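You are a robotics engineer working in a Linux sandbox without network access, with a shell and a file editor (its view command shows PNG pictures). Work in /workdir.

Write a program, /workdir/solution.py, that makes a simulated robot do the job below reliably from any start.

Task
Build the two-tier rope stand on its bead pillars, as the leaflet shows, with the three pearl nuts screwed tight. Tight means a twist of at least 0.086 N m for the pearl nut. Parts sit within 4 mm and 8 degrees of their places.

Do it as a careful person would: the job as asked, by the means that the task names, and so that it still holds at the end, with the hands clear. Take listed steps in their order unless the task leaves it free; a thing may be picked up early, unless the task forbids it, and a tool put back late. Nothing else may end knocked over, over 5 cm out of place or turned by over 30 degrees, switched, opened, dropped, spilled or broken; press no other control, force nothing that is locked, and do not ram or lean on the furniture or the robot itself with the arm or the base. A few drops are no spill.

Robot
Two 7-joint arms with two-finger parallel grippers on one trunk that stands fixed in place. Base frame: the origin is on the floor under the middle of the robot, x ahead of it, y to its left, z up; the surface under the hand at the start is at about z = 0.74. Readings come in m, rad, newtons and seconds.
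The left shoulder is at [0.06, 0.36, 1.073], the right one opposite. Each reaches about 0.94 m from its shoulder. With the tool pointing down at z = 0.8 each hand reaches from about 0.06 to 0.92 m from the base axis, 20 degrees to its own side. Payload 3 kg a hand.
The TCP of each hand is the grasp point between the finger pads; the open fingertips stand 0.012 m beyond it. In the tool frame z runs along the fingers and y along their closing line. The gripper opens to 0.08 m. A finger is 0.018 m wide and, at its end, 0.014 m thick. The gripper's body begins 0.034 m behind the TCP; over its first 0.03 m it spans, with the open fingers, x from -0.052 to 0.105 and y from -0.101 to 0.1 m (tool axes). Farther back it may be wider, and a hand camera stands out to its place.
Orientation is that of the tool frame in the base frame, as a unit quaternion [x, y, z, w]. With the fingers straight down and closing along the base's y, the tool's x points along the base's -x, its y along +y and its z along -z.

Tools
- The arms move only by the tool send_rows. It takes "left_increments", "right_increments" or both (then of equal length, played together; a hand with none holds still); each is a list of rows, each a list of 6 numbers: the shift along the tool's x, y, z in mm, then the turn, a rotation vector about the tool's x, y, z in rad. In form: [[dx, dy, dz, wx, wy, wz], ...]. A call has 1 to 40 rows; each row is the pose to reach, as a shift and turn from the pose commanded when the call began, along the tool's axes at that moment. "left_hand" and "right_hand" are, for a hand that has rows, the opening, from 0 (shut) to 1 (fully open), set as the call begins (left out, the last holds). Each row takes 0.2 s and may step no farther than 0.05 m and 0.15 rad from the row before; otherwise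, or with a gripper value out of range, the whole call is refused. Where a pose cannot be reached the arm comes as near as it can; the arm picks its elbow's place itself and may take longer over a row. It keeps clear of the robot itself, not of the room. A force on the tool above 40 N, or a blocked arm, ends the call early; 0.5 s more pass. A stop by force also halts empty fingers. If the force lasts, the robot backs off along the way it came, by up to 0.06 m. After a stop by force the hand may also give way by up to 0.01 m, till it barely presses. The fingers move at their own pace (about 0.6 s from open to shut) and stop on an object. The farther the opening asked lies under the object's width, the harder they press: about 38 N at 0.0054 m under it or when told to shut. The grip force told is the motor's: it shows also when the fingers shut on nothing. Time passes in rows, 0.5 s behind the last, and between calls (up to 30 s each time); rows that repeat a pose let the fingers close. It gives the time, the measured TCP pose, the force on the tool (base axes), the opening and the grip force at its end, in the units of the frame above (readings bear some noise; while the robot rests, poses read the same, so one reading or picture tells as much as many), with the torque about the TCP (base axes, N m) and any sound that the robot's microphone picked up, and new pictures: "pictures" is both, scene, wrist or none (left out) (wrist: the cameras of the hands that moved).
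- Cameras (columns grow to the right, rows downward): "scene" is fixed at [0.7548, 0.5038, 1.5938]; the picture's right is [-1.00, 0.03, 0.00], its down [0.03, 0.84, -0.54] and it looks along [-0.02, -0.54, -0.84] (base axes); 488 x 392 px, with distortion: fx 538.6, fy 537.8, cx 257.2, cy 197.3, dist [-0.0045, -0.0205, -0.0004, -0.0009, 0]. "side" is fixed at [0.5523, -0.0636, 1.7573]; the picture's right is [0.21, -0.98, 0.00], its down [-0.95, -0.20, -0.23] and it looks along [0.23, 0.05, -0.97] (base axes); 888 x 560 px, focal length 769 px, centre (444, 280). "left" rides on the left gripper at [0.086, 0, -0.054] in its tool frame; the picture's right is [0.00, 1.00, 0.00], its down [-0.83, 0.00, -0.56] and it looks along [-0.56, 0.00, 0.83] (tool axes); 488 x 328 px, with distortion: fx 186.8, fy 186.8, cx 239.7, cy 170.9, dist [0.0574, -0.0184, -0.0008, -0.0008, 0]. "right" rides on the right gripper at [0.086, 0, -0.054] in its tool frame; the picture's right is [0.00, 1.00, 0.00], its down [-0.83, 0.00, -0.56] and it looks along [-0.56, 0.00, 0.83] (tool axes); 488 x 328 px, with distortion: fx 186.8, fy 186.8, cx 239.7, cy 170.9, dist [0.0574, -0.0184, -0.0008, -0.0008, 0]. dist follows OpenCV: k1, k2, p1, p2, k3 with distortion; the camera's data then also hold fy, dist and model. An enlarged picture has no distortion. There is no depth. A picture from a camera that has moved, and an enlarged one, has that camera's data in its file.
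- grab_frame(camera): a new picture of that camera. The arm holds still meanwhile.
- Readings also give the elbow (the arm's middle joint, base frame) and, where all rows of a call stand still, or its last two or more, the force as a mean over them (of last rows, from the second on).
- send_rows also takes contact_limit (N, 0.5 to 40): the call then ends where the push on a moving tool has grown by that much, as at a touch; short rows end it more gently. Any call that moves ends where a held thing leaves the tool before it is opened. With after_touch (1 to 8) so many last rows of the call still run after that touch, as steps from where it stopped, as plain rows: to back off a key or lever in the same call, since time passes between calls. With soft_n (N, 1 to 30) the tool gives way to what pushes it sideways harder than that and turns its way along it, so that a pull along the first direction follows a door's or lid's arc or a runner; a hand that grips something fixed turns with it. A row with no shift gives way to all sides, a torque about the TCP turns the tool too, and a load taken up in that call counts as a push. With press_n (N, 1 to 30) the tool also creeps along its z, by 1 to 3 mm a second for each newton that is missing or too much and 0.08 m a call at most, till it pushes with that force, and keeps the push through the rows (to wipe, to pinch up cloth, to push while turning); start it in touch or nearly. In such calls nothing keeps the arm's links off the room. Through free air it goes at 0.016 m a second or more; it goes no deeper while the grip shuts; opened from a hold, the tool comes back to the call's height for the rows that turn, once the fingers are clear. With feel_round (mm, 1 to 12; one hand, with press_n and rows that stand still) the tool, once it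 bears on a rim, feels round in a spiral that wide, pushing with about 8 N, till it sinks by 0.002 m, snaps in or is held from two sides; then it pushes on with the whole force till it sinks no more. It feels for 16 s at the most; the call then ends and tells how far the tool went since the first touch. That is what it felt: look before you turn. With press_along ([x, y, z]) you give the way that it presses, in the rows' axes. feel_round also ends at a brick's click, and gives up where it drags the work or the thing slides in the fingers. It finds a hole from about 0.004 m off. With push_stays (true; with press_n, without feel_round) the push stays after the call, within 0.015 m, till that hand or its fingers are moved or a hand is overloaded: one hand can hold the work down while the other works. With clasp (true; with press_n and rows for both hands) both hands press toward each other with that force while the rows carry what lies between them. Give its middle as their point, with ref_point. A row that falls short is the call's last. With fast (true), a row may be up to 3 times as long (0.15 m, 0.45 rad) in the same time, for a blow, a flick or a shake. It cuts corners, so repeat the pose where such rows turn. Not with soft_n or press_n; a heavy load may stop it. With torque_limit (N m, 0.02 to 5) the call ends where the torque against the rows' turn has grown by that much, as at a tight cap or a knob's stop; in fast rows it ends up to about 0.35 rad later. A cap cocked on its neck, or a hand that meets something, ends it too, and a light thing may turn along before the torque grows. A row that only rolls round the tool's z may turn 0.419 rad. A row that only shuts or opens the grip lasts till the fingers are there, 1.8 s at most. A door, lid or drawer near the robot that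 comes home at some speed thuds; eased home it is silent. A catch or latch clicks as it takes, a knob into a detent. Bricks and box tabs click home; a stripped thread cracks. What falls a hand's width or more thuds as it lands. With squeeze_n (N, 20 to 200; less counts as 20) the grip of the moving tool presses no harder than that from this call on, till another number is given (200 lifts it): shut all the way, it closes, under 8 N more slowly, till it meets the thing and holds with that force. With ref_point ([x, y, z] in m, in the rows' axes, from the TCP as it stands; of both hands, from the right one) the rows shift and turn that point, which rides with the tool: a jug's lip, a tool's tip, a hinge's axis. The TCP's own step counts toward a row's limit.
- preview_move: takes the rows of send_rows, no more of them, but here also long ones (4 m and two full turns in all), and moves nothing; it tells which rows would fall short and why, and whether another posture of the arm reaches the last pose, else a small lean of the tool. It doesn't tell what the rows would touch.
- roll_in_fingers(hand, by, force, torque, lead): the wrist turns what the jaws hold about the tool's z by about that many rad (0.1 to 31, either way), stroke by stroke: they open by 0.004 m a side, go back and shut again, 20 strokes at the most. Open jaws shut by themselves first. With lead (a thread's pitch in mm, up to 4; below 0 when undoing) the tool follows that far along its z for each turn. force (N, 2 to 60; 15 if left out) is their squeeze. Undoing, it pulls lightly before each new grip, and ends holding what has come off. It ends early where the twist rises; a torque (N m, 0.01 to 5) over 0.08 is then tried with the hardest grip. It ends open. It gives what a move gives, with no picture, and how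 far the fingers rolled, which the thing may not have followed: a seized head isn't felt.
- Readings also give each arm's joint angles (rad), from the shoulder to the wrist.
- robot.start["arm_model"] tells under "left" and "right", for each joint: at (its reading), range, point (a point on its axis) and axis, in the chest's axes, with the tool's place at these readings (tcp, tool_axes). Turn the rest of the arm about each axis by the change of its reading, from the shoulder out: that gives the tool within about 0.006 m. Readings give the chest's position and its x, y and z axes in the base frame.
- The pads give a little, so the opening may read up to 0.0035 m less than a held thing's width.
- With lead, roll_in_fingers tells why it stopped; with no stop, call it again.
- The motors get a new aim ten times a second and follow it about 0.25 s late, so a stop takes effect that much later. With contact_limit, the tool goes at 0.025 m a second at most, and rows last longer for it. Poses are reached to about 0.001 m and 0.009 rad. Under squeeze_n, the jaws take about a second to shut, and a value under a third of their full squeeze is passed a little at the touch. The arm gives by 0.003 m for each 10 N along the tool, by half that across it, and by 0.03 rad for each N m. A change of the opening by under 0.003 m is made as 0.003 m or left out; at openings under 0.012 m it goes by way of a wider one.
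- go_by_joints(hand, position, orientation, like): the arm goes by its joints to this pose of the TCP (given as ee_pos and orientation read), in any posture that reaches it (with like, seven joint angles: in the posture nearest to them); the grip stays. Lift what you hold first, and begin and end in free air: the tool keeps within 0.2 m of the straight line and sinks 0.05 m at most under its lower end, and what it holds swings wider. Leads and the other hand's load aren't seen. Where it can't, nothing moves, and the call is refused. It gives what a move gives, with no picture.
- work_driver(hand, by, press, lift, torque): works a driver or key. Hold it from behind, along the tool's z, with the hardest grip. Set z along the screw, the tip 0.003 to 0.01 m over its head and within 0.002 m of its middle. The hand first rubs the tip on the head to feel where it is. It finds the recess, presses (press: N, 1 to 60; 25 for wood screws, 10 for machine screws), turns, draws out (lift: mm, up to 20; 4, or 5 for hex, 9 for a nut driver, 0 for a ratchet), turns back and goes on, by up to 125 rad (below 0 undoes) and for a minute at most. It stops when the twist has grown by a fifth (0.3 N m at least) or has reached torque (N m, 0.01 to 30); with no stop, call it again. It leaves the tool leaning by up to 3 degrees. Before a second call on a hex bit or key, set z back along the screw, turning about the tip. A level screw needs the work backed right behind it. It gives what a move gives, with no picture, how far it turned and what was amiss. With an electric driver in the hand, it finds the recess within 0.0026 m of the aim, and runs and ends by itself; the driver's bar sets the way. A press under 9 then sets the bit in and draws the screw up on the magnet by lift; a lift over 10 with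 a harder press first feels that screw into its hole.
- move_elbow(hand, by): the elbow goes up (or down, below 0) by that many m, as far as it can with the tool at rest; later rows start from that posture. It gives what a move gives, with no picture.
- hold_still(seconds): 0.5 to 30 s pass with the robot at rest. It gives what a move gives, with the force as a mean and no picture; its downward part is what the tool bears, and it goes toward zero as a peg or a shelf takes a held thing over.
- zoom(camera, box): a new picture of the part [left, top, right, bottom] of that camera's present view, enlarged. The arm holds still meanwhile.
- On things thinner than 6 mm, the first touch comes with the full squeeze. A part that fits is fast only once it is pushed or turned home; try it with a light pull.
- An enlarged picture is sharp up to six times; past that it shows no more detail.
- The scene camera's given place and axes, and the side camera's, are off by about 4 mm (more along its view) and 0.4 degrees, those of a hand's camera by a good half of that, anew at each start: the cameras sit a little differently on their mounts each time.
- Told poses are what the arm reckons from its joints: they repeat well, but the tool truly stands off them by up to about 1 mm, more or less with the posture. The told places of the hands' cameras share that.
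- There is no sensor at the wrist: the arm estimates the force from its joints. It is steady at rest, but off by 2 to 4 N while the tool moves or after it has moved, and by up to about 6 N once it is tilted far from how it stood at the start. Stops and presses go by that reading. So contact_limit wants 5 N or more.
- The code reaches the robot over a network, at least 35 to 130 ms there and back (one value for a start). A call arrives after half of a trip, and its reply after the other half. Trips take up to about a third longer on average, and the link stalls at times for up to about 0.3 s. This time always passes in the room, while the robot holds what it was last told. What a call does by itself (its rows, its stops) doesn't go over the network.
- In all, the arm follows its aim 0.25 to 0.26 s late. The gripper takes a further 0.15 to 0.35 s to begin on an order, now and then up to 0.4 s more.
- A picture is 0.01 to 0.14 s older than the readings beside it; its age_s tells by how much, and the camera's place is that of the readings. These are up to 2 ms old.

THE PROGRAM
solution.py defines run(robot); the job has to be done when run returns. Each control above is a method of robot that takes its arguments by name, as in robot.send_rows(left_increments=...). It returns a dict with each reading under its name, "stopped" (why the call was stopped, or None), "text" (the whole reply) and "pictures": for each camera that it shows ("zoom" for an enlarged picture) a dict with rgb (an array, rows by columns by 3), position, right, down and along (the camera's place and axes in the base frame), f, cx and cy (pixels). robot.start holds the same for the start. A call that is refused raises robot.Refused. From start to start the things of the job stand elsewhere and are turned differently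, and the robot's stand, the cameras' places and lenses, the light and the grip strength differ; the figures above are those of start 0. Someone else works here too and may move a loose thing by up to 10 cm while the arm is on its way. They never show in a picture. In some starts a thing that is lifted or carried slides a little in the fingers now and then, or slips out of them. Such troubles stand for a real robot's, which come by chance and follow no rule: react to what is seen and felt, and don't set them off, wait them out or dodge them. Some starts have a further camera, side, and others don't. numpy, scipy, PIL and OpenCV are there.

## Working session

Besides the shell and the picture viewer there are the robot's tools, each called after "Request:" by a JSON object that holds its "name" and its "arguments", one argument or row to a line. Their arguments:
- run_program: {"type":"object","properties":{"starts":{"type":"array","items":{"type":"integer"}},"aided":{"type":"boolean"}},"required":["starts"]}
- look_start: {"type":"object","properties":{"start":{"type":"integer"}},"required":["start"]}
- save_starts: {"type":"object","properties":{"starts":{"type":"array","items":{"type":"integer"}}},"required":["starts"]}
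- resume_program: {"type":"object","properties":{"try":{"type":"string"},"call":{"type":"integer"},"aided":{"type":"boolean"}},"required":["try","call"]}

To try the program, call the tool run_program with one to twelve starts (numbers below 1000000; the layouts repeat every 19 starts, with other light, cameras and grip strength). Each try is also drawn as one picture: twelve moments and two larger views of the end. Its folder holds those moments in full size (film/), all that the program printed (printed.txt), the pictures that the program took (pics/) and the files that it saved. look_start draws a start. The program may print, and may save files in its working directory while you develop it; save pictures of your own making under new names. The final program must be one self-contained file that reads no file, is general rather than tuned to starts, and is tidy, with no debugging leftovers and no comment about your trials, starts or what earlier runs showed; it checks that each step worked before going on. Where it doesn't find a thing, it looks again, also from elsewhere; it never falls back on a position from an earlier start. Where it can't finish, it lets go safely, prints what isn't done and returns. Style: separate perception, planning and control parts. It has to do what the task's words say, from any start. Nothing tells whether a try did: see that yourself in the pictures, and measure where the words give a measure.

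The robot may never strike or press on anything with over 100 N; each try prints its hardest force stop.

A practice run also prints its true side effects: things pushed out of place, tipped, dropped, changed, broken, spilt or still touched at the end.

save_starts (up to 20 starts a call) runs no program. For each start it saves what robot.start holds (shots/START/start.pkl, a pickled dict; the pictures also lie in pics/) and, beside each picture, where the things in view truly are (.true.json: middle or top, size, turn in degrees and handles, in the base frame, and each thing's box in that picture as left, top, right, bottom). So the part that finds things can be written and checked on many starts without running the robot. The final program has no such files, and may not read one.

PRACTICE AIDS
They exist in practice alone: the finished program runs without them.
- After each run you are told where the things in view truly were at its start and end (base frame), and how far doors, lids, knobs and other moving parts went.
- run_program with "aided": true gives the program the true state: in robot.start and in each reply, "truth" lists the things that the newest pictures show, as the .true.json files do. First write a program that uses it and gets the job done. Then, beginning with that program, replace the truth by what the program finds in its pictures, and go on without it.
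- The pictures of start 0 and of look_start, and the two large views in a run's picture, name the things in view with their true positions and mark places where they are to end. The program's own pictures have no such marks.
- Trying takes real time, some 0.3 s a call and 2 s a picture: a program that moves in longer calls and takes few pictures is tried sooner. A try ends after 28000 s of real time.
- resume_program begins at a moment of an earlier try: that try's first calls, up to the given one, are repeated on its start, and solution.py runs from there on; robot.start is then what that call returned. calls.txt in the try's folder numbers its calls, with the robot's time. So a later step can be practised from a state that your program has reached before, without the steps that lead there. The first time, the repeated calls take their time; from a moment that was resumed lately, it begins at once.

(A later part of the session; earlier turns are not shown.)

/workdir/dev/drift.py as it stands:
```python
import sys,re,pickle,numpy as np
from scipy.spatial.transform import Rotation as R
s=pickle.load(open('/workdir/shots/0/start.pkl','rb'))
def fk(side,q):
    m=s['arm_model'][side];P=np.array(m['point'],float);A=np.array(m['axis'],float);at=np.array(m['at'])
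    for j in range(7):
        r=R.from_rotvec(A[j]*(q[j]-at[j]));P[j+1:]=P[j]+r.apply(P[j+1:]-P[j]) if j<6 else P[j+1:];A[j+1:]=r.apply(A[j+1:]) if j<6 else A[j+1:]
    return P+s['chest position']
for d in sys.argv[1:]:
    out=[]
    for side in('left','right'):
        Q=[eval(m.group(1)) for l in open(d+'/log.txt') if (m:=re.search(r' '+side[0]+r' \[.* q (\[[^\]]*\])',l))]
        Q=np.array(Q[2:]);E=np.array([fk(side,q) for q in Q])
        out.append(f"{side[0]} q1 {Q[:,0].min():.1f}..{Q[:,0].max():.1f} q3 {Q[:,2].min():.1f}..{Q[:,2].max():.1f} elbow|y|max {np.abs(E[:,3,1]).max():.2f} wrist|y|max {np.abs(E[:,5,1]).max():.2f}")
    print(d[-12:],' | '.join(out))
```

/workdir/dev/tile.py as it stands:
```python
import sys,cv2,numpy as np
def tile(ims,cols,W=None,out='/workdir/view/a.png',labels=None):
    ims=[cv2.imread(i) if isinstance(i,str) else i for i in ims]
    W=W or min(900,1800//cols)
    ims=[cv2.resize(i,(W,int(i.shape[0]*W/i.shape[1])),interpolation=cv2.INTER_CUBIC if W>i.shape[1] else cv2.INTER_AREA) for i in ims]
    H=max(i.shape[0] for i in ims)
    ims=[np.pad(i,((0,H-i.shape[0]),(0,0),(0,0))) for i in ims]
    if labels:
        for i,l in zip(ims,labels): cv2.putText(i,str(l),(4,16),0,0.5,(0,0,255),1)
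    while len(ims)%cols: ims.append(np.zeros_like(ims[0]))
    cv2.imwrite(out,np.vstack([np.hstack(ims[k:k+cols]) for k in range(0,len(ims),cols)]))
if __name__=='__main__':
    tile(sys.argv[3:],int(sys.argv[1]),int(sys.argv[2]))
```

Request:
{"name": "run_program", "arguments": {
  "starts": [137,139,143,144,145,146,147,148,149,150],
  "aided": true
}}

```text
start 137: the program ran to its end; ended at 833 s after 673 calls; force stops 0; side effects: none; picture: runs/027_start137/film.png
truly, at the start (base frame, m): large rope tray middle [0.8, -0.05, 0.801], turned -90.0 degrees; small rope tray middle [0.82, -0.265, 0.76], turned -90.0 degrees; pillar bead middle [0.865, 0.11, 0.762], turned -90.0 degrees; pillar bead middle [0.795, 0.18, 0.762], turned -90.0 degrees; pillar bead middle [0.725, 0.25, 0.762], turned -90.0 degrees; pillar pearl middle [0.795, 0.11, 0.762], turned -90.0 degrees; pillar pearl middle [0.725, 0.18, 0.762], turned -90.0 degrees; pillar pearl middle [0.865, 0.25, 0.762], turned -90.0 degrees; pillar bead middle [0.725, 0.11, 0.762], turned -90.0 degrees; pillar bead middle [0.865, 0.18, 0.762], turned -90.0 degrees; pillar bead middle [0.795, 0.25, 0.762], turned -90.0 degrees; pearl nut middle [0.685, -0.2, 0.767], turned -90.0 degrees; pearl nut middle [0.685, -0.275, 0.767], turned -90.0 degrees; pearl nut middle [0.685, -0.35, 0.767], turned -90.0 degrees; brown work board middle [0.755, -0.05, 0.744], turned -90.0 degrees
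truly, at the end (base frame, m): large rope tray middle [0.695, -0.027, 0.801], turned -90.0 degrees; small rope tray middle [0.694, -0.027, 0.848], turned -90.0 degrees; pillar bead middle [0.739, -0.027, 0.824], turned -92.0 degrees; pillar bead middle [0.738, -0.028, 0.772], turned -89.0 degrees; pillar bead middle [0.673, -0.065, 0.772], turned -89.0 degrees; pillar pearl middle [0.673, 0.01, 0.798], turned -90.0 degrees; pillar pearl middle [0.672, -0.065, 0.798], turned -91.0 degrees; pillar pearl middle [0.738, -0.028, 0.798], turned -89.0 degrees; pillar bead middle [0.672, 0.01, 0.772], turned -90.0 degrees; pillar bead middle [0.672, 0.011, 0.824], turned -89.0 degrees; pillar bead middle [0.672, -0.065, 0.824], turned -96.0 degrees; pearl nut middle [0.928, -0.12, 0.753], turned -168.0 degrees; pearl nut middle [0.672, 0.011, 0.867], turned -89.0 degrees; pearl nut middle [1.2, -0.303, 0.753], turned -125.0 degrees
Setback: the blue bead slipped out of the fingers.
Setback: the pearl bead slipped out of the fingers.
Setback: the small tray slipped out of the fingers.
Setback: the nut slipped out of the fingers.
Setback: the nut slipped out of the fingers.
Setback: the nut cannot be taken hold of.
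Setback: the nut cannot be taken hold of.
Setback: the nut cannot be taken hold of.
Setback: the nut cannot be taken hold of.
Setback: the nut cannot be taken hold of.
Not done: 2 nut(s) not screwed tight.

start 139: the program ran to its end; ended at 473 s after 384 calls; force stops 0; side effects: none; picture: runs/027_start139/film.png
truly, at the start (base frame, m): large rope tray middle [0.789, -0.059, 0.801], turned -89.0 degrees; small rope tray middle [0.812, -0.273, 0.76], turned -89.0 degrees; pillar bead middle [0.851, 0.102, 0.762], turned -89.0 degrees; pillar bead middle [0.78, 0.171, 0.762], turned -89.0 degrees; pillar bead middle [0.709, 0.24, 0.762], turned -89.0 degrees; pillar pearl middle [0.781, 0.101, 0.762], turned -89.0 degrees; pillar pearl middle [0.71, 0.17, 0.762], turned -89.0 degrees; pillar pearl middle [0.849, 0.242, 0.762], turned -89.0 degrees; pillar bead middle [0.711, 0.1, 0.762], turned -89.0 degrees; pillar bead middle [0.85, 0.172, 0.762], turned -89.0 degrees; pillar bead middle [0.779, 0.241, 0.762], turned -89.0 degrees; pearl nut middle [0.676, -0.21, 0.767], turned -89.0 degrees; pearl nut middle [0.677, -0.285, 0.767], turned -89.0 degrees; pearl nut middle [0.678, -0.36, 0.767], turned -89.0 degrees; brown work board middle [0.744, -0.059, 0.744], turned -89.0 degrees
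truly, at the end (base frame, m): large rope tray middle [0.787, -0.058, 0.801], turned -89.0 degrees; small rope tray middle [0.788, -0.058, 0.848], turned -90.0 degrees; pillar bead middle [0.831, -0.059, 0.824], turned -90.0 degrees; pillar bead middle [0.765, -0.097, 0.824], turned -90.0 degrees; pillar bead middle [0.765, -0.096, 0.772], turned -90.0 degrees; pillar pearl middle [0.765, -0.021, 0.798], turned -92.0 degrees; pillar pearl middle [0.765, -0.097, 0.798], turned -104.0 degrees; pillar pearl middle [0.831, -0.059, 0.798], turned -90.0 degrees; pillar bead middle [0.764, -0.02, 0.772], turned -91.0 degrees; pillar bead middle [0.765, -0.021, 0.824], turned -88.0 degrees; pillar bead middle [0.831, -0.059, 0.772], turned -90.0 degrees; pearl nut middle [0.765, -0.096, 0.867], turned -115.0 degrees; pearl nut middle [0.831, -0.058, 0.867], turned -118.0 degrees; pearl nut middle [0.765, -0.02, 0.867], turned -118.0 degrees
Setback: the nut slipped out of the fingers.
Setback: the nut slipped out of the fingers.
The stand is built; its nuts took 0.00, 0.00, 0.00 N m.

start 143: the program ran to its end; ended at 562 s after 486 calls; force stops 0; side effects: none; picture: runs/027_start143/film.png
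truly, at the start (base frame, m): large rope tray middle [0.798, -0.055, 0.801], turned -90.0 degrees; small rope tray middle [0.818, -0.27, 0.76], turned -90.0 degrees; pillar bead middle [0.863, 0.105, 0.762], turned -90.0 degrees; pillar bead middle [0.793, 0.175, 0.762], turned -90.0 degrees; pillar bead middle [0.723, 0.245, 0.762], turned -90.0 degrees; pillar pearl middle [0.793, 0.105, 0.762], turned -90.0 degrees; pillar pearl middle [0.723, 0.175, 0.762], turned -90.0 degrees; pillar pearl middle [0.863, 0.245, 0.762], turned -90.0 degrees; pillar bead middle [0.723, 0.105, 0.762], turned -90.0 degrees; pillar bead middle [0.863, 0.175, 0.762], turned -90.0 degrees; pillar bead middle [0.793, 0.245, 0.762], turned -90.0 degrees; pearl nut middle [0.683, -0.205, 0.767], turned -90.0 degrees; pearl nut middle [0.682, -0.28, 0.767], turned -90.0 degrees; pearl nut middle [0.682, -0.355, 0.767], turned -90.0 degrees; brown work board middle [0.753, -0.055, 0.744], turned -90.0 degrees
truly, at the end (base frame, m): large rope tray middle [0.796, -0.055, 0.801], turned -91.0 degrees; small rope tray middle [0.797, -0.056, 0.848], turned -91.0 degrees; pillar bead middle [0.84, -0.056, 0.824], turned -89.0 degrees; pillar bead middle [0.773, -0.093, 0.824], turned -91.0 degrees; pillar bead middle [0.773, -0.093, 0.772], turned -90.0 degrees; pillar pearl middle [0.84, -0.056, 0.798], turned -174.0 degrees; pillar pearl middle [0.774, -0.093, 0.798], turned -88.0 degrees; pillar pearl middle [0.774, -0.017, 0.798], turned -62.0 degrees; pillar bead middle [0.775, -0.017, 0.772], turned -84.0 degrees; pillar bead middle [0.774, -0.017, 0.824], turned -101.0 degrees; pillar bead middle [0.839, -0.056, 0.772], turned -90.0 degrees; pearl nut middle [0.774, -0.093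, 0.867], turned -119.0 degrees; pearl nut middle [0.775, -0.017, 0.867], turned -90.0 degrees; pearl nut middle [0.84, -0.056, 0.867], turned -119.0 degrees
Setback: the blue bead is not where it was.
Setback: the blue bead slipped out of the fingers.
Setback: the pearl bead slipped out of the fingers.
Setback: the small tray slipped out of the fingers.
Setback: the nut slipped out of the fingers.
Setback: the nut slipped out of the fingers.
The stand is built; its nuts took 0.00, 0.00, 0.00 N m.

start 144: the program ran to its end; ended at 703 s after 555 calls; force stops 0; side effects: none; picture: runs/027_start144/film.png
truly, at the start (base frame, m): large rope tray middle [0.8, -0.05, 0.801], turned -90.0 degrees; small rope tray middle [0.82, -0.265, 0.76], turned -90.0 degrees; pillar bead middle [0.865, 0.11, 0.762], turned -90.0 degrees; pillar bead middle [0.795, 0.18, 0.762], turned -90.0 degrees; pillar bead middle [0.725, 0.25, 0.762], turned -90.0 degrees; pillar pearl middle [0.795, 0.11, 0.762], turned -90.0 degrees; pillar pearl middle [0.725, 0.18, 0.762], turned -90.0 degrees; pillar pearl middle [0.865, 0.25, 0.762], turned -90.0 degrees; pillar bead middle [0.725, 0.11, 0.762], turned -90.0 degrees; pillar bead middle [0.865, 0.18, 0.762], turned -90.0 degrees; pillar bead middle [0.795, 0.25, 0.762], turned -90.0 degrees; pearl nut middle [0.685, -0.2, 0.767], turned -90.0 degrees; pearl nut middle [0.685, -0.275, 0.767], turned -90.0 degrees; pearl nut middle [0.685, -0.35, 0.767], turned -90.0 degrees; brown work board middle [0.755, -0.05, 0.744], turned -90.0 degrees
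truly, at the end (base frame, m): large rope tray middle [0.799, -0.05, 0.801], turned -90.0 degrees; small rope tray middle [0.801, -0.05, 0.848], turned -90.0 degrees; pillar bead middle [0.844, -0.051, 0.824], turned -91.0 degrees; pillar bead middle [0.777, -0.089, 0.824], turned -92.0 degrees; pillar bead middle [0.777, -0.088, 0.772], turned -95.0 degrees; pillar pearl middle [0.777, -0.013, 0.798], turned -87.0 degrees; pillar pearl middle [0.777, -0.089, 0.798], turned -79.0 degrees; pillar pearl middle [0.844, -0.051, 0.798], turned -86.0 degrees; pillar bead middle [0.777, -0.012, 0.772], turned -91.0 degrees; pillar bead middle [0.777, -0.012, 0.824], turned -98.0 degrees; pillar bead middle [0.844, -0.051, 0.772], turned -92.0 degrees; pearl nut middle [0.778, -0.012, 0.867], turned -106.0 degrees; pearl nut middle [0.843, -0.05, 0.867], turned -163.0 degrees; pearl nut middle [0.777, -0.088, 0.867], turned -53.0 degrees
Setback: the blue bead slipped out of the fingers.
Setback: the blue bead is not where it was.
Setback: the blue bead slipped out of the fingers.
Setback: the nut slipped out of the fingers.
Setback: the nut slipped out of the fingers.
Setback: no clear way for the right hand.
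Setback: the nut slipped out of the fingers.
The stand is built; its nuts took 0.00, 0.00, 0.00 N m.

start 145: the program ran to its end; ended at 646 s after 528 calls; force stops 0; side effects: none; picture: runs/027_start145/film.png
truly, at the start (base frame, m): large rope tray middle [0.785, -0.05, 0.801], turned -90.0 degrees; small rope tray middle [0.805, -0.265, 0.76], turned -90.0 degrees; pillar bead middle [0.85, 0.11, 0.762], turned -90.0 degrees; pillar bead middle [0.78, 0.18, 0.762], turned -90.0 degrees; pillar bead middle [0.71, 0.25, 0.762], turned -90.0 degrees; pillar pearl middle [0.78, 0.11, 0.762], turned -90.0 degrees; pillar pearl middle [0.71, 0.18, 0.762], turned -90.0 degrees; pillar pearl middle [0.85, 0.25, 0.762], turned -90.0 degrees; pillar bead middle [0.71, 0.11, 0.762], turned -90.0 degrees; pillar bead middle [0.85, 0.18, 0.762], turned -90.0 degrees; pillar bead middle [0.78, 0.25, 0.762], turned -90.0 degrees; pearl nut middle [0.67, -0.2, 0.767], turned -90.0 degrees; pearl nut middle [0.67, -0.275, 0.767], turned -90.0 degrees; pearl nut middle [0.67, -0.35, 0.767], turned -90.0 degrees; brown work board middle [0.74, -0.05, 0.744], turned -90.0 degrees
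truly, at the end (base frame, m): large rope tray middle [0.787, -0.052, 0.801], turned -90.0 degrees; small rope tray middle [0.787, -0.051, 0.848], turned -90.0 degrees; pillar bead middle [0.831, -0.052, 0.824], turned -89.0 degrees; pillar bead middle [0.766, -0.09, 0.824], turned -90.0 degrees; pillar bead middle [0.765, -0.09, 0.772], turned -85.0 degrees; pillar pearl middle [0.764, -0.014, 0.798], turned -90.0 degrees; pillar pearl middle [0.766, -0.09, 0.798], turned -90.0 degrees; pillar pearl middle [0.831, -0.052, 0.798], turned -89.0 degrees; pillar bead middle [0.764, -0.014, 0.772], turned -90.0 degrees; pillar bead middle [0.765, -0.014, 0.824], turned -88.0 degrees; pillar bead middle [0.831, -0.051, 0.772], turned -87.0 degrees; pearl nut middle [0.831, -0.052, 0.867], turned -117.0 degrees; pearl nut middle [0.765, -0.014, 0.867], turned -122.0 degrees; pearl nut middle [0.765, -0.09, 0.867], turned -112.0 degrees
Setback: the pearl bead slipped out of the fingers.
Setback: the blue bead slipped out of the fingers.
Setback: the nut slipped out of the fingers.
Setback: the nut is not where it was.
Setback: the nut slipped out of the fingers.
Setback: the fingers met something beside the nut.
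The stand is built; its nuts took 0.00, 0.00, 0.00 N m.

start 146: the program ran to its end; ended at 710 s after 576 calls; force stops 0; side effects: none; picture: runs/027_start146/film.png
truly, at the start (base frame, m): large rope tray middle [0.8, -0.05, 0.801], turned -90.0 degrees; small rope tray middle [0.82, -0.265, 0.76], turned -90.0 degrees; pillar bead middle [0.865, 0.11, 0.762], turned -90.0 degrees; pillar bead middle [0.795, 0.18, 0.762], turned -90.0 degrees; pillar bead middle [0.725, 0.25, 0.762], turned -90.0 degrees; pillar pearl middle [0.795, 0.11, 0.762], turned -90.0 degrees; pillar pearl middle [0.725, 0.18, 0.762], turned -90.0 degrees; pillar pearl middle [0.865, 0.25, 0.762], turned -90.0 degrees; pillar bead middle [0.725, 0.11, 0.762], turned -90.0 degrees; pillar bead middle [0.865, 0.18, 0.762], turned -90.0 degrees; pillar bead middle [0.795, 0.25, 0.762], turned -90.0 degrees; pearl nut middle [0.685, -0.2, 0.767], turned -90.0 degrees; pearl nut middle [0.685, -0.275, 0.767], turned -90.0 degrees; pearl nut middle [0.685, -0.35, 0.767], turned -90.0 degrees; brown work board middle [0.755, -0.05, 0.744], turned -90.0 degrees
truly, at the end (base frame, m): large rope tray middle [0.8, -0.05, 0.801], turned -91.0 degrees; small rope tray middle [0.801, -0.051, 0.848], turned -91.0 degrees; pillar bead middle [0.845, -0.052, 0.824], turned -92.0 degrees; pillar bead middle [0.779, -0.013, 0.772], turned -91.0 degrees; pillar bead middle [0.779, -0.012, 0.824], turned -56.0 degrees; pillar pearl middle [0.779, -0.012, 0.798], turned -91.0 degrees; pillar pearl middle [0.778, -0.088, 0.798], turned -88.0 degrees; pillar pearl middle [0.844, -0.052, 0.798], turned -105.0 degrees; pillar bead middle [0.778, -0.087, 0.772], turned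 -99.0 degrees; pillar bead middle [0.778, -0.088, 0.824], turned -88.0 degrees; pillar bead middle [0.844, -0.051, 0.772], turned -86.0 degrees; pearl nut middle [0.844, -0.051, 0.867], turned -119.0 degrees; pearl nut middle [0.779, -0.012, 0.867], turned -91.0 degrees; pearl nut middle [0.778, -0.088, 0.867], turned -120.0 degrees
Setback: the blue bead is not where it was.
Setback: the blue bead slipped out of the fingers.
Setback: the blue bead slipped out of the fingers.
Setback: the pearl bead slipped out of the fingers.
Setback: the pearl bead slipped out of the fingers.
Setback: the blue bead slipped out of the fingers.
Setback: the blue bead slipped out of the fingers.
Setback: the small tray slipped out of the fingers.
Setback: the nut slipped out of the fingers.
Setback: there is no room to take the nut this way.
The stand is built; its nuts took 0.00, 0.00, 0.00 N m.

start 147: the program ran to its end; ended at 510 s after 455 calls; force stops 0; side effects: none; picture: runs/027_start147/film.png
truly, at the start (base frame, m): large rope tray middle [0.788, -0.051, 0.801], turned -90.0 degrees; small rope tray middle [0.807, -0.266, 0.76], turned -90.0 degrees; pillar bead middle [0.854, 0.109, 0.762], turned -90.0 degrees; pillar bead middle [0.785, 0.179, 0.762], turned -90.0 degrees; pillar bead middle [0.715, 0.249, 0.762], turned -90.0 degrees; pillar pearl middle [0.784, 0.109, 0.762], turned -90.0 degrees; pillar pearl middle [0.715, 0.179, 0.762], turned -90.0 degrees; pillar pearl middle [0.855, 0.249, 0.762], turned -90.0 degrees; pillar bead middle [0.714, 0.109, 0.762], turned -90.0 degrees; pillar bead middle [0.855, 0.179, 0.762], turned -90.0 degrees; pillar bead middle [0.785, 0.249, 0.762], turned -90.0 degrees; pearl nut middle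 [0.672, -0.2, 0.767], turned -90.0 degrees; pearl nut middle [0.672, -0.275, 0.767], turned -90.0 degrees; pearl nut middle [0.671, -0.35, 0.767], turned -90.0 degrees; brown work board middle [0.743, -0.051, 0.744], turned -90.0 degrees
truly, at the end (base frame, m): large rope tray middle [0.786, -0.052, 0.801], turned -91.0 degrees; small rope tray middle [0.788, -0.051, 0.848], turned -91.0 degrees; pillar bead middle [0.83, -0.053, 0.824], turned -92.0 degrees; pillar bead middle [0.765, -0.014, 0.772], turned -92.0 degrees; pillar bead middle [0.764, -0.089, 0.772], turned -92.0 degrees; pillar pearl middle [0.765, -0.089, 0.798], turned -129.0 degrees; pillar pearl middle [0.83, -0.053, 0.798], turned -97.0 degrees; pillar pearl middle [0.764, -0.013, 0.798], turned -94.0 degrees; pillar bead middle [0.764, -0.013, 0.824], turned -67.0 degrees; pillar bead middle [0.765, -0.089, 0.824], turned -92.0 degrees; pillar bead middle [0.83, -0.052, 0.772], turned -89.0 degrees; pearl nut middle [0.764, -0.089, 0.867], turned -122.0 degrees; pearl nut middle [0.83, -0.052, 0.867], turned -121.0 degrees; pearl nut middle [0.765, -0.013, 0.867], turned -121.0 degrees
Setback: the blue bead slipped out of the fingers.
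Setback: the pearl bead slipped out of the fingers.
Setback: the pearl bead slipped out of the fingers.
Setback: the nut slipped out of the fingers.
The stand is built; its nuts took 0.00, 0.00, 0.00 N m.

start 148: the program ran to its end; ended at 415 s after 356 calls; force stops 0; side effects: none; picture: runs/027_start148/film.png
truly, at the start (base frame, m): large rope tray middle [0.8, -0.05, 0.801], turned -90.0 degrees; small rope tray middle [0.82, -0.265, 0.76], turned -90.0 degrees; pillar bead middle [0.865, 0.11, 0.762], turned -90.0 degrees; pillar bead middle [0.795, 0.18, 0.762], turned -90.0 degrees; pillar bead middle [0.725, 0.25, 0.762], turned -90.0 degrees; pillar pearl middle [0.795, 0.11, 0.762], turned -90.0 degrees; pillar pearl middle [0.725, 0.18, 0.762], turned -90.0 degrees; pillar pearl middle [0.865, 0.25, 0.762], turned -90.0 degrees; pillar bead middle [0.725, 0.11, 0.762], turned -90.0 degrees; pillar bead middle [0.865, 0.18, 0.762], turned -90.0 degrees; pillar bead middle [0.795, 0.25, 0.762], turned -90.0 degrees; pearl nut middle [0.685, -0.2, 0.767], turned -90.0 degrees; pearl nut middle [0.685, -0.275, 0.767], turned -90.0 degrees; pearl nut middle [0.685, -0.35, 0.767], turned -90.0 degrees; brown work board middle [0.755, -0.05, 0.744], turned -90.0 degrees
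truly, at the end (base frame, m): large rope tray middle [0.8, -0.051, 0.801], turned -91.0 degrees; small rope tray middle [0.801, -0.051, 0.848], turned -91.0 degrees; pillar bead middle [0.844, -0.052, 0.824], turned -93.0 degrees; pillar bead middle [0.777, -0.089, 0.824], turned -91.0 degrees; pillar bead middle [0.777, -0.089, 0.772], turned -90.0 degrees; pillar pearl middle [0.778, -0.013, 0.798], turned -77.0 degrees; pillar pearl middle [0.777, -0.089, 0.798], turned -93.0 degrees; pillar pearl middle [0.844, -0.052, 0.798], turned -123.0 degrees; pillar bead middle [0.778, -0.013, 0.772], turned -91.0 degrees; pillar bead middle [0.778, -0.013, 0.824], turned -91.0 degrees; pillar bead middle [0.843, -0.052, 0.772], turned -90.0 degrees; pearl nut middle [0.777, -0.089, 0.867], turned -119.0 degrees; pearl nut middle [0.844, -0.052, 0.867], turned -121.0 degrees; pearl nut middle [0.778, -0.013, 0.867], turned -120.0 degrees
Setback: the pearl bead slipped out of the fingers.
The stand is built; its nuts took 0.00, 0.00, 0.00 N m.

start 149: the program ran to its end; ended at 460 s after 386 calls; force stops 0; side effects: none; picture: runs/027_start149/film.png
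truly, at the start (base frame, m): large rope tray middle [0.8, -0.063, 0.801], turned -91.0 degrees; small rope tray middle [0.818, -0.278, 0.76], turned -91.0 degrees; pillar bead middle [0.867, 0.096, 0.762], turned -91.0 degrees; pillar bead middle [0.798, 0.167, 0.762], turned -91.0 degrees; pillar bead middle [0.728, 0.238, 0.762], turned -91.0 degrees; pillar pearl middle [0.797, 0.097, 0.762], turned -91.0 degrees; pillar pearl middle [0.728, 0.168, 0.762], turned -91.0 degrees; pillar pearl middle [0.868, 0.236, 0.762], turned -91.0 degrees; pillar bead middle [0.727, 0.098, 0.762], turned -91.0 degrees; pillar bead middle [0.868, 0.166, 0.762], turned -91.0 degrees; pillar bead middle [0.798, 0.237, 0.762], turned -91.0 degrees; pearl nut middle [0.684, -0.212, 0.767], turned -91.0 degrees; pearl nut middle [0.683, -0.287, 0.767], turned -91.0 degrees; pearl nut middle [0.682, -0.362, 0.767], turned -91.0 degrees; brown work board middle [0.755, -0.062, 0.744], turned -91.0 degrees
truly, at the end (base frame, m): large rope tray middle [0.799, -0.062, 0.801], turned -91.0 degrees; small rope tray middle [0.8, -0.062, 0.848], turned -91.0 degrees; pillar bead middle [0.843, -0.064, 0.824], turned -95.0 degrees; pillar bead middle [0.776, -0.1, 0.824], turned -92.0 degrees; pillar bead middle [0.776, -0.101, 0.772], turned -91.0 degrees; pillar pearl middle [0.777, -0.024, 0.798], turned -91.0 degrees; pillar pearl middle [0.776, -0.101, 0.798], turned -96.0 degrees; pillar pearl middle [0.843, -0.064, 0.798], turned -72.0 degrees; pillar bead middle [0.842, -0.062, 0.772], turned -91.0 degrees; pillar bead middle [0.777, -0.025, 0.824], turned -91.0 degrees; pillar bead middle [0.777, -0.024, 0.772], turned -91.0 degrees; pearl nut middle [0.777, -0.1, 0.867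], turned -118.0 degrees; pearl nut middle [0.843, -0.063, 0.867], turned -121.0 degrees; pearl nut middle [0.777, -0.024, 0.867], turned -120.0 degrees
Setback: the pearl bead slipped out of the fingers.
Setback: the small tray slipped out of the fingers.
The stand is built; its nuts took 0.00, 0.00, 0.00 N m.

start 150: the program ran to its end; ended at 972 s after 746 calls; force stops 0; side effects: none; picture: runs/027_start150/film.png
truly, at the start (base frame, m): large rope tray middle [0.789, -0.055, 0.801], turned -90.0 degrees; small rope tray middle [0.808, -0.27, 0.76], turned -90.0 degrees; pillar bead middle [0.855, 0.105, 0.762], turned -90.0 degrees; pillar bead middle [0.785, 0.175, 0.762], turned -90.0 degrees; pillar bead middle [0.716, 0.246, 0.762], turned -90.0 degrees; pillar pearl middle [0.785, 0.105, 0.762], turned -90.0 degrees; pillar pearl middle [0.715, 0.176, 0.762], turned -90.0 degrees; pillar pearl middle [0.856, 0.245, 0.762], turned -90.0 degrees; pillar bead middle [0.715, 0.106, 0.762], turned -90.0 degrees; pillar bead middle [0.855, 0.175, 0.762], turned -90.0 degrees; pillar bead middle [0.786, 0.245, 0.762], turned -90.0 degrees; pearl nut middle [0.673, -0.204, 0.767], turned -90.0 degrees; pearl nut middle [0.673, -0.279, 0.767], turned -90.0 degrees; pearl nut middle [0.672, -0.354, 0.767], turned -90.0 degrees; brown work board middle [0.744, -0.055, 0.744], turned -90.0 degrees
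truly, at the end (base frame, m): large rope tray middle [0.69, -0.032, 0.801], turned -91.0 degrees; small rope tray middle [0.69, -0.033, 0.848], turned -91.0 degrees; pillar bead middle [0.734, -0.032, 0.824], turned -90.0 degrees; pillar bead middle [0.668, -0.07, 0.824], turned -120.0 degrees; pillar bead middle [0.668, -0.07, 0.772], turned -89.0 degrees; pillar pearl middle [0.669, 0.006, 0.798], turned -106.0 degrees; pillar pearl middle [0.668, -0.071, 0.798], turned -90.0 degrees; pillar pearl middle [0.734, -0.033, 0.798], turned -97.0 degrees; pillar bead middle [0.669, 0.007, 0.772], turned -90.0 degrees; pillar bead middle [0.669, 0.005, 0.824], turned -89.0 degrees; pillar bead middle [0.734, -0.032, 0.772], turned -90.0 degrees; pearl nut middle [0.703, -0.12, 0.805], turned -90.0 degrees; pearl nut middle [0.669, 0.006, 0.867], turned -89.0 degrees; pearl nut middle [0.734, -0.033, 0.867], turned -138.0 degrees
Setback: the pearl bead slipped out of the fingers.
Setback: the pearl bead slipped out of the fingers.
Setback: the blue bead slipped out of the fingers.
Setback: the small tray slipped out of the fingers.
Setback: the nut slipped out of the fingers.
Setback: the nut slipped out of the fingers.
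Setback: no nut is to be seen.
Setback: no nut is to be seen.
Setback: no nut is to be seen.
Setback: no nut is to be seen.
Setback: no nut is to be seen.
Setback: no nut is to be seen.
Not done: 1 nut(s) not screwed tight.
```

```bash
cd /workdir; grep -h "UNWIND" runs/027_start1{37,50,43}/log.txt | cut -c1-190 | head -24; python3 dev/drift.py runs/027_*; grep -h CRASH runs/027_*/log.txt; grep -c DROP runs/027_*/log.txt | tr '\n' ' '; ls runs/027_start150/*.png; python3 dev/tile.py 2 800 runs/027_start150/drop12.png $(ls runs/027_start150/film/* | tail -1)
```

```text
[28] UNWIND left [ 0.06 -0.31  0.01  2.66  0.    0.79  0.07] [ 0.06 -0.31  0.01  2.66  0.    0.79  0.07] [ 0.459  0.33   0.98  -0.002 -0.     0.   ]
[80] UNWIND right [-0.12 -0.32  0.2   2.66  0.09  0.79  0.  ] [ 0.   -0.31  0.08  2.66  0.04  0.79  0.04] [ 0.46  -0.33   0.98   0.004 -0.004  0.002]
[495] UNWIND left [ 0.32 -0.32 -0.26  2.66 -0.11  0.79  0.15] [ 0.32 -0.32 -0.26  2.66 -0.11  0.79  0.15] [ 0.46   0.33   0.98  -0.     0.001 -0.   ]
[824] UNWIND right [ 0.17 -0.31 -0.1   2.67 -0.04  0.78  0.1 ] [ 0.17 -0.31 -0.1   2.67 -0.04  0.78  0.1 ] [ 0.46  -0.33   0.98  -0.     0.001  0.001]
[842] UNWIND left [-0.08 -0.31  0.16  2.66  0.07  0.79  0.02] [-0.08 -0.31  0.16  2.66  0.07  0.79  0.02] [0.46 0.33 0.98 0.   0.   0.  ]
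[862] UNWIND right [ 0.48 -0.34 -0.42  2.66 -0.19  0.8   0.21] [ 0.03 -0.31  0.04  2.66  0.02  0.79  0.06] [ 0.46  -0.33   0.98   0.002 -0.004  0.002]
[882] UNWIND left [ 0.1  -0.31 -0.03  2.66 -0.01  0.79  0.08] [ 0.1  -0.31 -0.03  2.66 -0.01  0.79  0.08] [ 0.46  0.33  0.98 -0.    0.   -0.  ]
[892] UNWIND right [-0.03 -0.31  0.11  2.67  0.05  0.78  0.04] [-0.03 -0.31  0.11  2.67  0.05  0.78  0.04] [ 0.46  -0.33   0.98  -0.     0.001  0.   ]
[905] UNWIND left [ 0.14 -0.31 -0.06  2.66 -0.03  0.79  0.09] [ 0.14 -0.31 -0.06  2.66 -0.03  0.79  0.09] [ 0.46  0.33  0.98 -0.    0.    0.  ]
[926] UNWIND right [-0.45 -0.36  0.54  2.66  0.25  0.81 -0.11] [-0.45 -0.36  0.54  2.66  0.25  0.81 -0.11] [ 0.46 -0.33  0.98 -0.    0.   -0.  ]
[945] UNWIND left [ 0.41 -0.33 -0.34  2.66 -0.15  0.8   0.19] [ 0.41 -0.33 -0.34  2.66 -0.15  0.8   0.19] [ 0.46  0.33  0.98 -0.   -0.   -0.  ]
[962] UNWIND right [-0.25 -0.32  0.33  2.66  0.15  0.8  -0.04] [-0.25 -0.32  0.33  2.66  0.15  0.8  -0.04] [ 0.46 -0.33  0.98  0.   -0.    0.  ]
[976] UNWIND left [ 0.37 -0.33 -0.3   2.67 -0.14  0.79  0.18] [ 0.37 -0.33 -0.3   2.67 -0.14  0.79  0.18] [0.46  0.33  0.98  0.    0.001 0.   ]
[991] UNWIND right [-0.24 -0.33  0.32  2.66  0.15  0.79 -0.04] [-0.24 -0.33  0.32  2.66  0.15  0.79 -0.04] [ 0.46  -0.33   0.98  -0.     0.001  0.   ]
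[1012] UNWIND left [-0.05 -0.31  0.13  2.66  0.06  0.78  0.03] [-0.05 -0.31  0.13  2.66  0.06  0.78  0.03] [ 0.46  0.33  0.98 -0.    0.   -0.  ]
[1030] UNWIND right [ 0.05 -0.31  0.03  2.66  0.01  0.78  0.07] [ 0.05 -0.31  0.03  2.66  0.01  0.78  0.07] [ 0.46 -0.33  0.98 -0.    0.    0.  ]
[1044] UNWIND left [ 0.13 -0.31 -0.06  2.66 -0.02  0.78  0.09] [ 0.13 -0.31 -0.06  2.66 -0.02  0.78  0.09] [ 0.46   0.33   0.98   0.     0.    -0.001]
[1058] UNWIND right [-0.02 -0.31  0.09  2.66  0.04  0.79  0.04] [-0.02 -0.31  0.09  2.66  0.04  0.79  0.04] [ 0.46 -0.33  0.98  0.    0.    0.  ]
[1070] UNWIND left [ 0.2  -0.31 -0.13  2.66 -0.05  0.78  0.12] [ 0.2  -0.31 -0.13  2.66 -0.05  0.78  0.12] [0.46  0.33  0.98  0.    0.001 0.   ]
[1092] UNWIND right [-0.44 -0.35  0.54  2.65  0.25  0.81 -0.11] [-0.44 -0.35  0.54  2.65  0.25  0.81 -0.11] [ 0.46 -0.33  0.98  0.   -0.    0.  ]
[1110] UNWIND left [ 0.49 -0.34 -0.42  2.66 -0.2   0.8   0.23] [ 0.04 -0.31  0.04  2.66  0.02  0.79  0.06] [ 0.46   0.33   0.98  -0.     0.002  0.002]
[1125] UNWIND right [-0.27 -0.33  0.36  2.66  0.16  0.79 -0.05] [-0.27 -0.33  0.36  2.66  0.16  0.79 -0.05] [ 0.46  -0.33   0.98   0.     0.001 -0.   ]
[1137] UNWIND left [-0.03 -0.31  0.11  2.66  0.05  0.78  0.04] [-0.03 -0.31  0.11  2.66  0.05  0.78  0.04] [0.46  0.33  0.98  0.    0.001 0.   ]
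[1151] UNWIND right [-0.21 -0.32  0.3   2.66  0.13  0.79 -0.02] [-0.21 -0.32  0.3   2.66  0.13  0.79 -0.02] [ 0.46 -0.33  0.98  0.    0.    0.  ]
027_start137 l q1 -0.4..0.6 q3 -0.4..0.7 elbow|y|max 0.40 wrist|y|max 0.38 | r q1 -0.4..0.6 q3 -0.4..0.7 elbow|y|max 0.40 wrist|y|max 0.38
027_start139 l q1 -0.1..0.5 q3 0.0..0.4 elbow|y|max 0.35 wrist|y|max 0.36 | r q1 -0.1..0.6 q3 -0.2..0.3 elbow|y|max 0.36 wrist|y|max 0.36
027_start143 l q1 0.1..0.7 q3 -0.3..0.3 elbow|y|max 0.39 wrist|y|max 0.33 | r q1 -0.1..0.6 q3 -0.5..0.4 elbow|y|max 0.36 wrist|y|max 0.36
027_start144 l q1 -0.2..0.5 q3 -0.1..0.5 elbow|y|max 0.37 wrist|y|max 0.33 | r q1 -0.5..0.7 q3 -0.2..0.8 elbow|y|max 0.45 wrist|y|max 0.44
027_start145 l q1 -0.5..0.5 q3 -0.0..0.7 elbow|y|max 0.38 wrist|y|max 0.35 | r q1 -0.3..0.7 q3 -0.4..0.5 elbow|y|max 0.42 wrist|y|max 0.45
027_start146 l q1 -0.3..0.6 q3 -0.1..0.6 elbow|y|max 0.41 wrist|y|max 0.40 | r q1 -0.4..0.6 q3 -0.5..0.7 elbow|y|max 0.39 wrist|y|max 0.36
027_start147 l q1 -0.3..0.6 q3 -0.3..0.5 elbow|y|max 0.43 wrist|y|max 0.41 | r q1 -0.1..0.5 q3 0.0..0.4 elbow|y|max 0.36 wrist|y|max 0.36
027_start148 l q1 0.0..0.6 q3 -0.2..0.4 elbow|y|max 0.38 wrist|y|max 0.33 | r q1 -0.1..0.5 q3 0.0..0.4 elbow|y|max 0.36 wrist|y|max 0.36
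027_start149 l q1 0.0..0.6 q3 -0.3..0.4 elbow|y|max 0.39 wrist|y|max 0.36 | r q1 -0.1..0.5 q3 0.0..0.4 elbow|y|max 0.36 wrist|y|max 0.36
027_start150 l q1 -0.5..0.6 q3 -0.3..0.7 elbow|y|max 0.39 wrist|y|max 0.36 | r q1 -0.5..0.7 q3 -0.6..0.7 elbow|y|max 0.43 wrist|y|max 0.38
runs/027_start137/log.txt:5 runs/027_start139/log.txt:2 runs/027_start143/log.txt:5 runs/027_start144/log.txt:5 runs/027_start145/log.txt:4 runs/027_start146/log.txt:6 runs/027_start147/log.txt:4 runs/027_start148/log.txt:1 runs/027_start149/log.txt:2 runs/027_start150/log.txt:6 runs/027_start150/drop10.png
runs/027_start150/drop11.png
runs/027_start150/drop4.png
runs/027_start150/drop5.png
runs/027_start150/drop6.png
runs/027_start150/drop9.png
runs/027_start150/film.png[ WARN:0@0.009] global loadsave.cpp:275 findDecoder imread_('runs/027_start150/drop12.png'): can't open/read file: check file path/integrity
Traceback (most recent call last):
  File "/workdir/dev/tile.py", line 13, in <module>
    tile(sys.argv[3:],int(sys.argv[1]),int(sys.argv[2]))
    ~~~~^^^^^^^^^^^^^^^^^^^^^^^^^^^^^^^^^^^^^^^^^^^^^^^^
  File "/workdir/dev/tile.py", line 5, in tile
    ims=[cv2.resize(i,(W,int(i.shape[0]*W/i.shape[1])),interpolation=cv2.INTER_CUBIC if W>i.shape[1] else cv2.INTER_AREA) for i in ims]
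                             ^^^^^^^
AttributeError: 'NoneType' object has no attribute 'shape'
```

View /workdir/view/a.png

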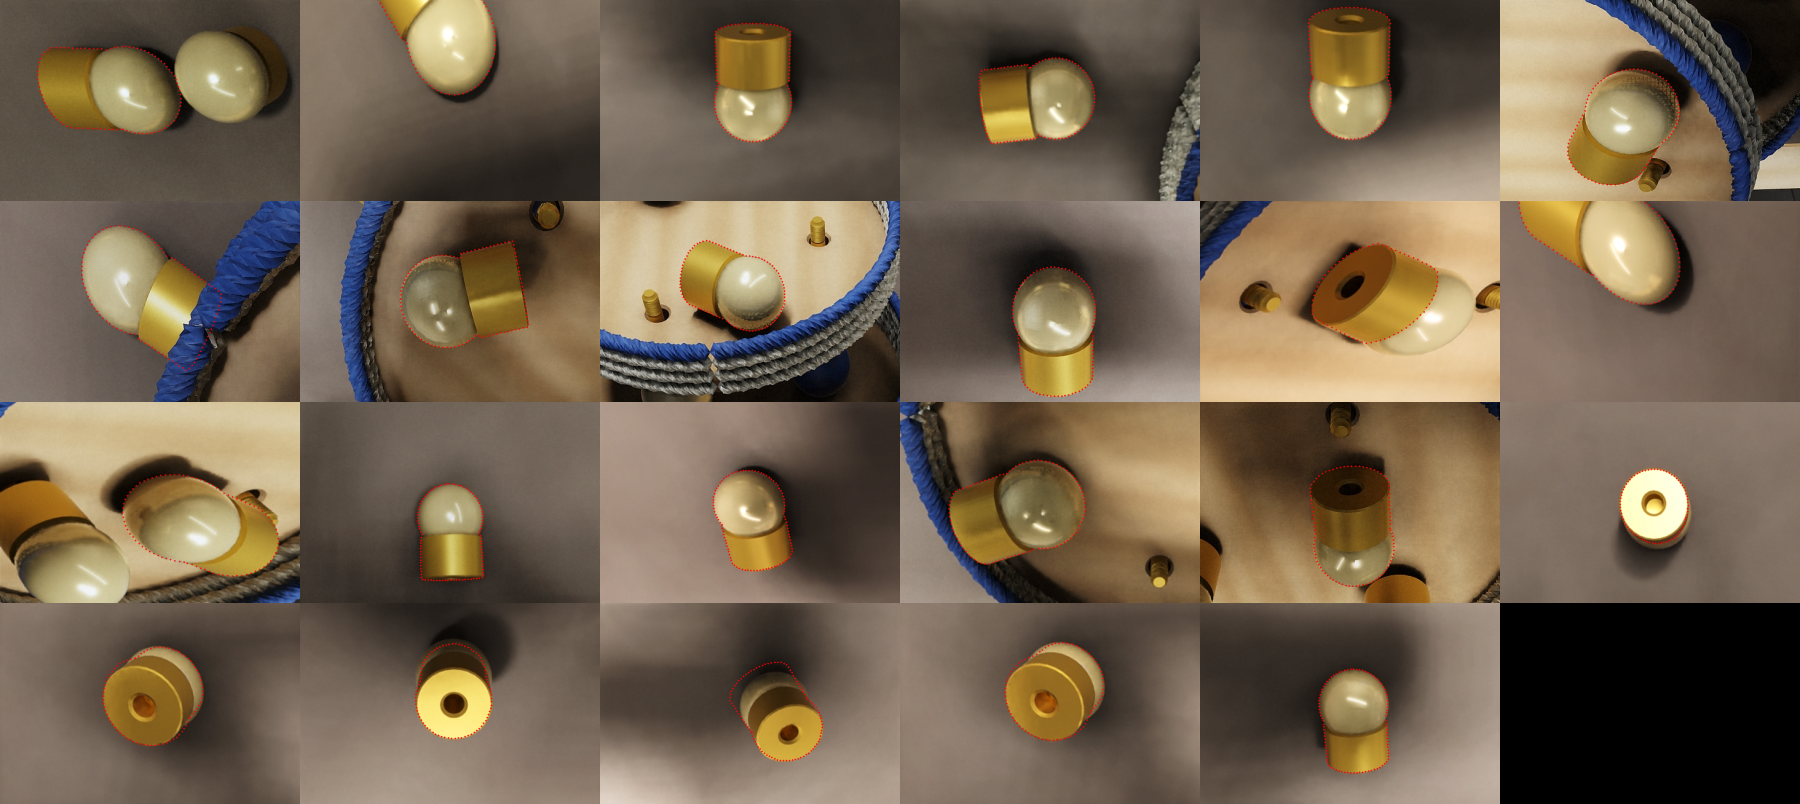

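```bash
cd /workdir; grep DROP runs/027_start150/log.txt runs/027_start137/log.txt; python3 dev/tile.py 2 800 runs/027_start150/drop11.png $(ls runs/027_start150/film/* | tail -1)
```

```text
runs/027_start150/log.txt:[247] DROP 4 pearl [1, 1, 2] [([94.0, 137.0, 12.0], 0)]
runs/027_start150/log.txt:[313] DROP 5 pearl [1, 2, 2] [([148.0, 241.0, 12.0], 0)]
runs/027_start150/log.txt:[382] DROP 6 blue [2, 2, 2] [([68.0, 150.0, 12.0], 0)]
runs/027_start150/log.txt:[526] DROP 9 small [3, 3, 3] [([114.0, -239.0, 10.0], 0)]
runs/027_start150/log.txt:[609] DROP 10 nut [3, 3, 3] [([-18.0, -138.0, 17.0], 0)]
runs/027_start150/log.txt:[748] DROP 11 nut [3, 3, 3] [([12.0, -87.0, 56.0], 0)]
runs/027_start137/log.txt:[141] DROP 1 blue [0, 0, 1] [([77.0, 161.0, 13.0], 0)]
runs/027_start137/log.txt:[285] DROP 4 pearl [1, 1, 2] [([84.0, 125.0, 13.0], 0)]
runs/027_start137/log.txt:[525] DROP 9 small [3, 3, 3] [([44.0, -84.0, 54.0], 36)]
runs/027_start137/log.txt:[655] DROP 10 nut [3, 3, 3] [([-0.0, -117.0, 13.0], 87)]
runs/027_start137/log.txt:[805] DROP 11 nut [3, 3, 3] [([233.0, -93.0, 4.0], 87), ([388.0, -370.0, 4.0], 87)]
```

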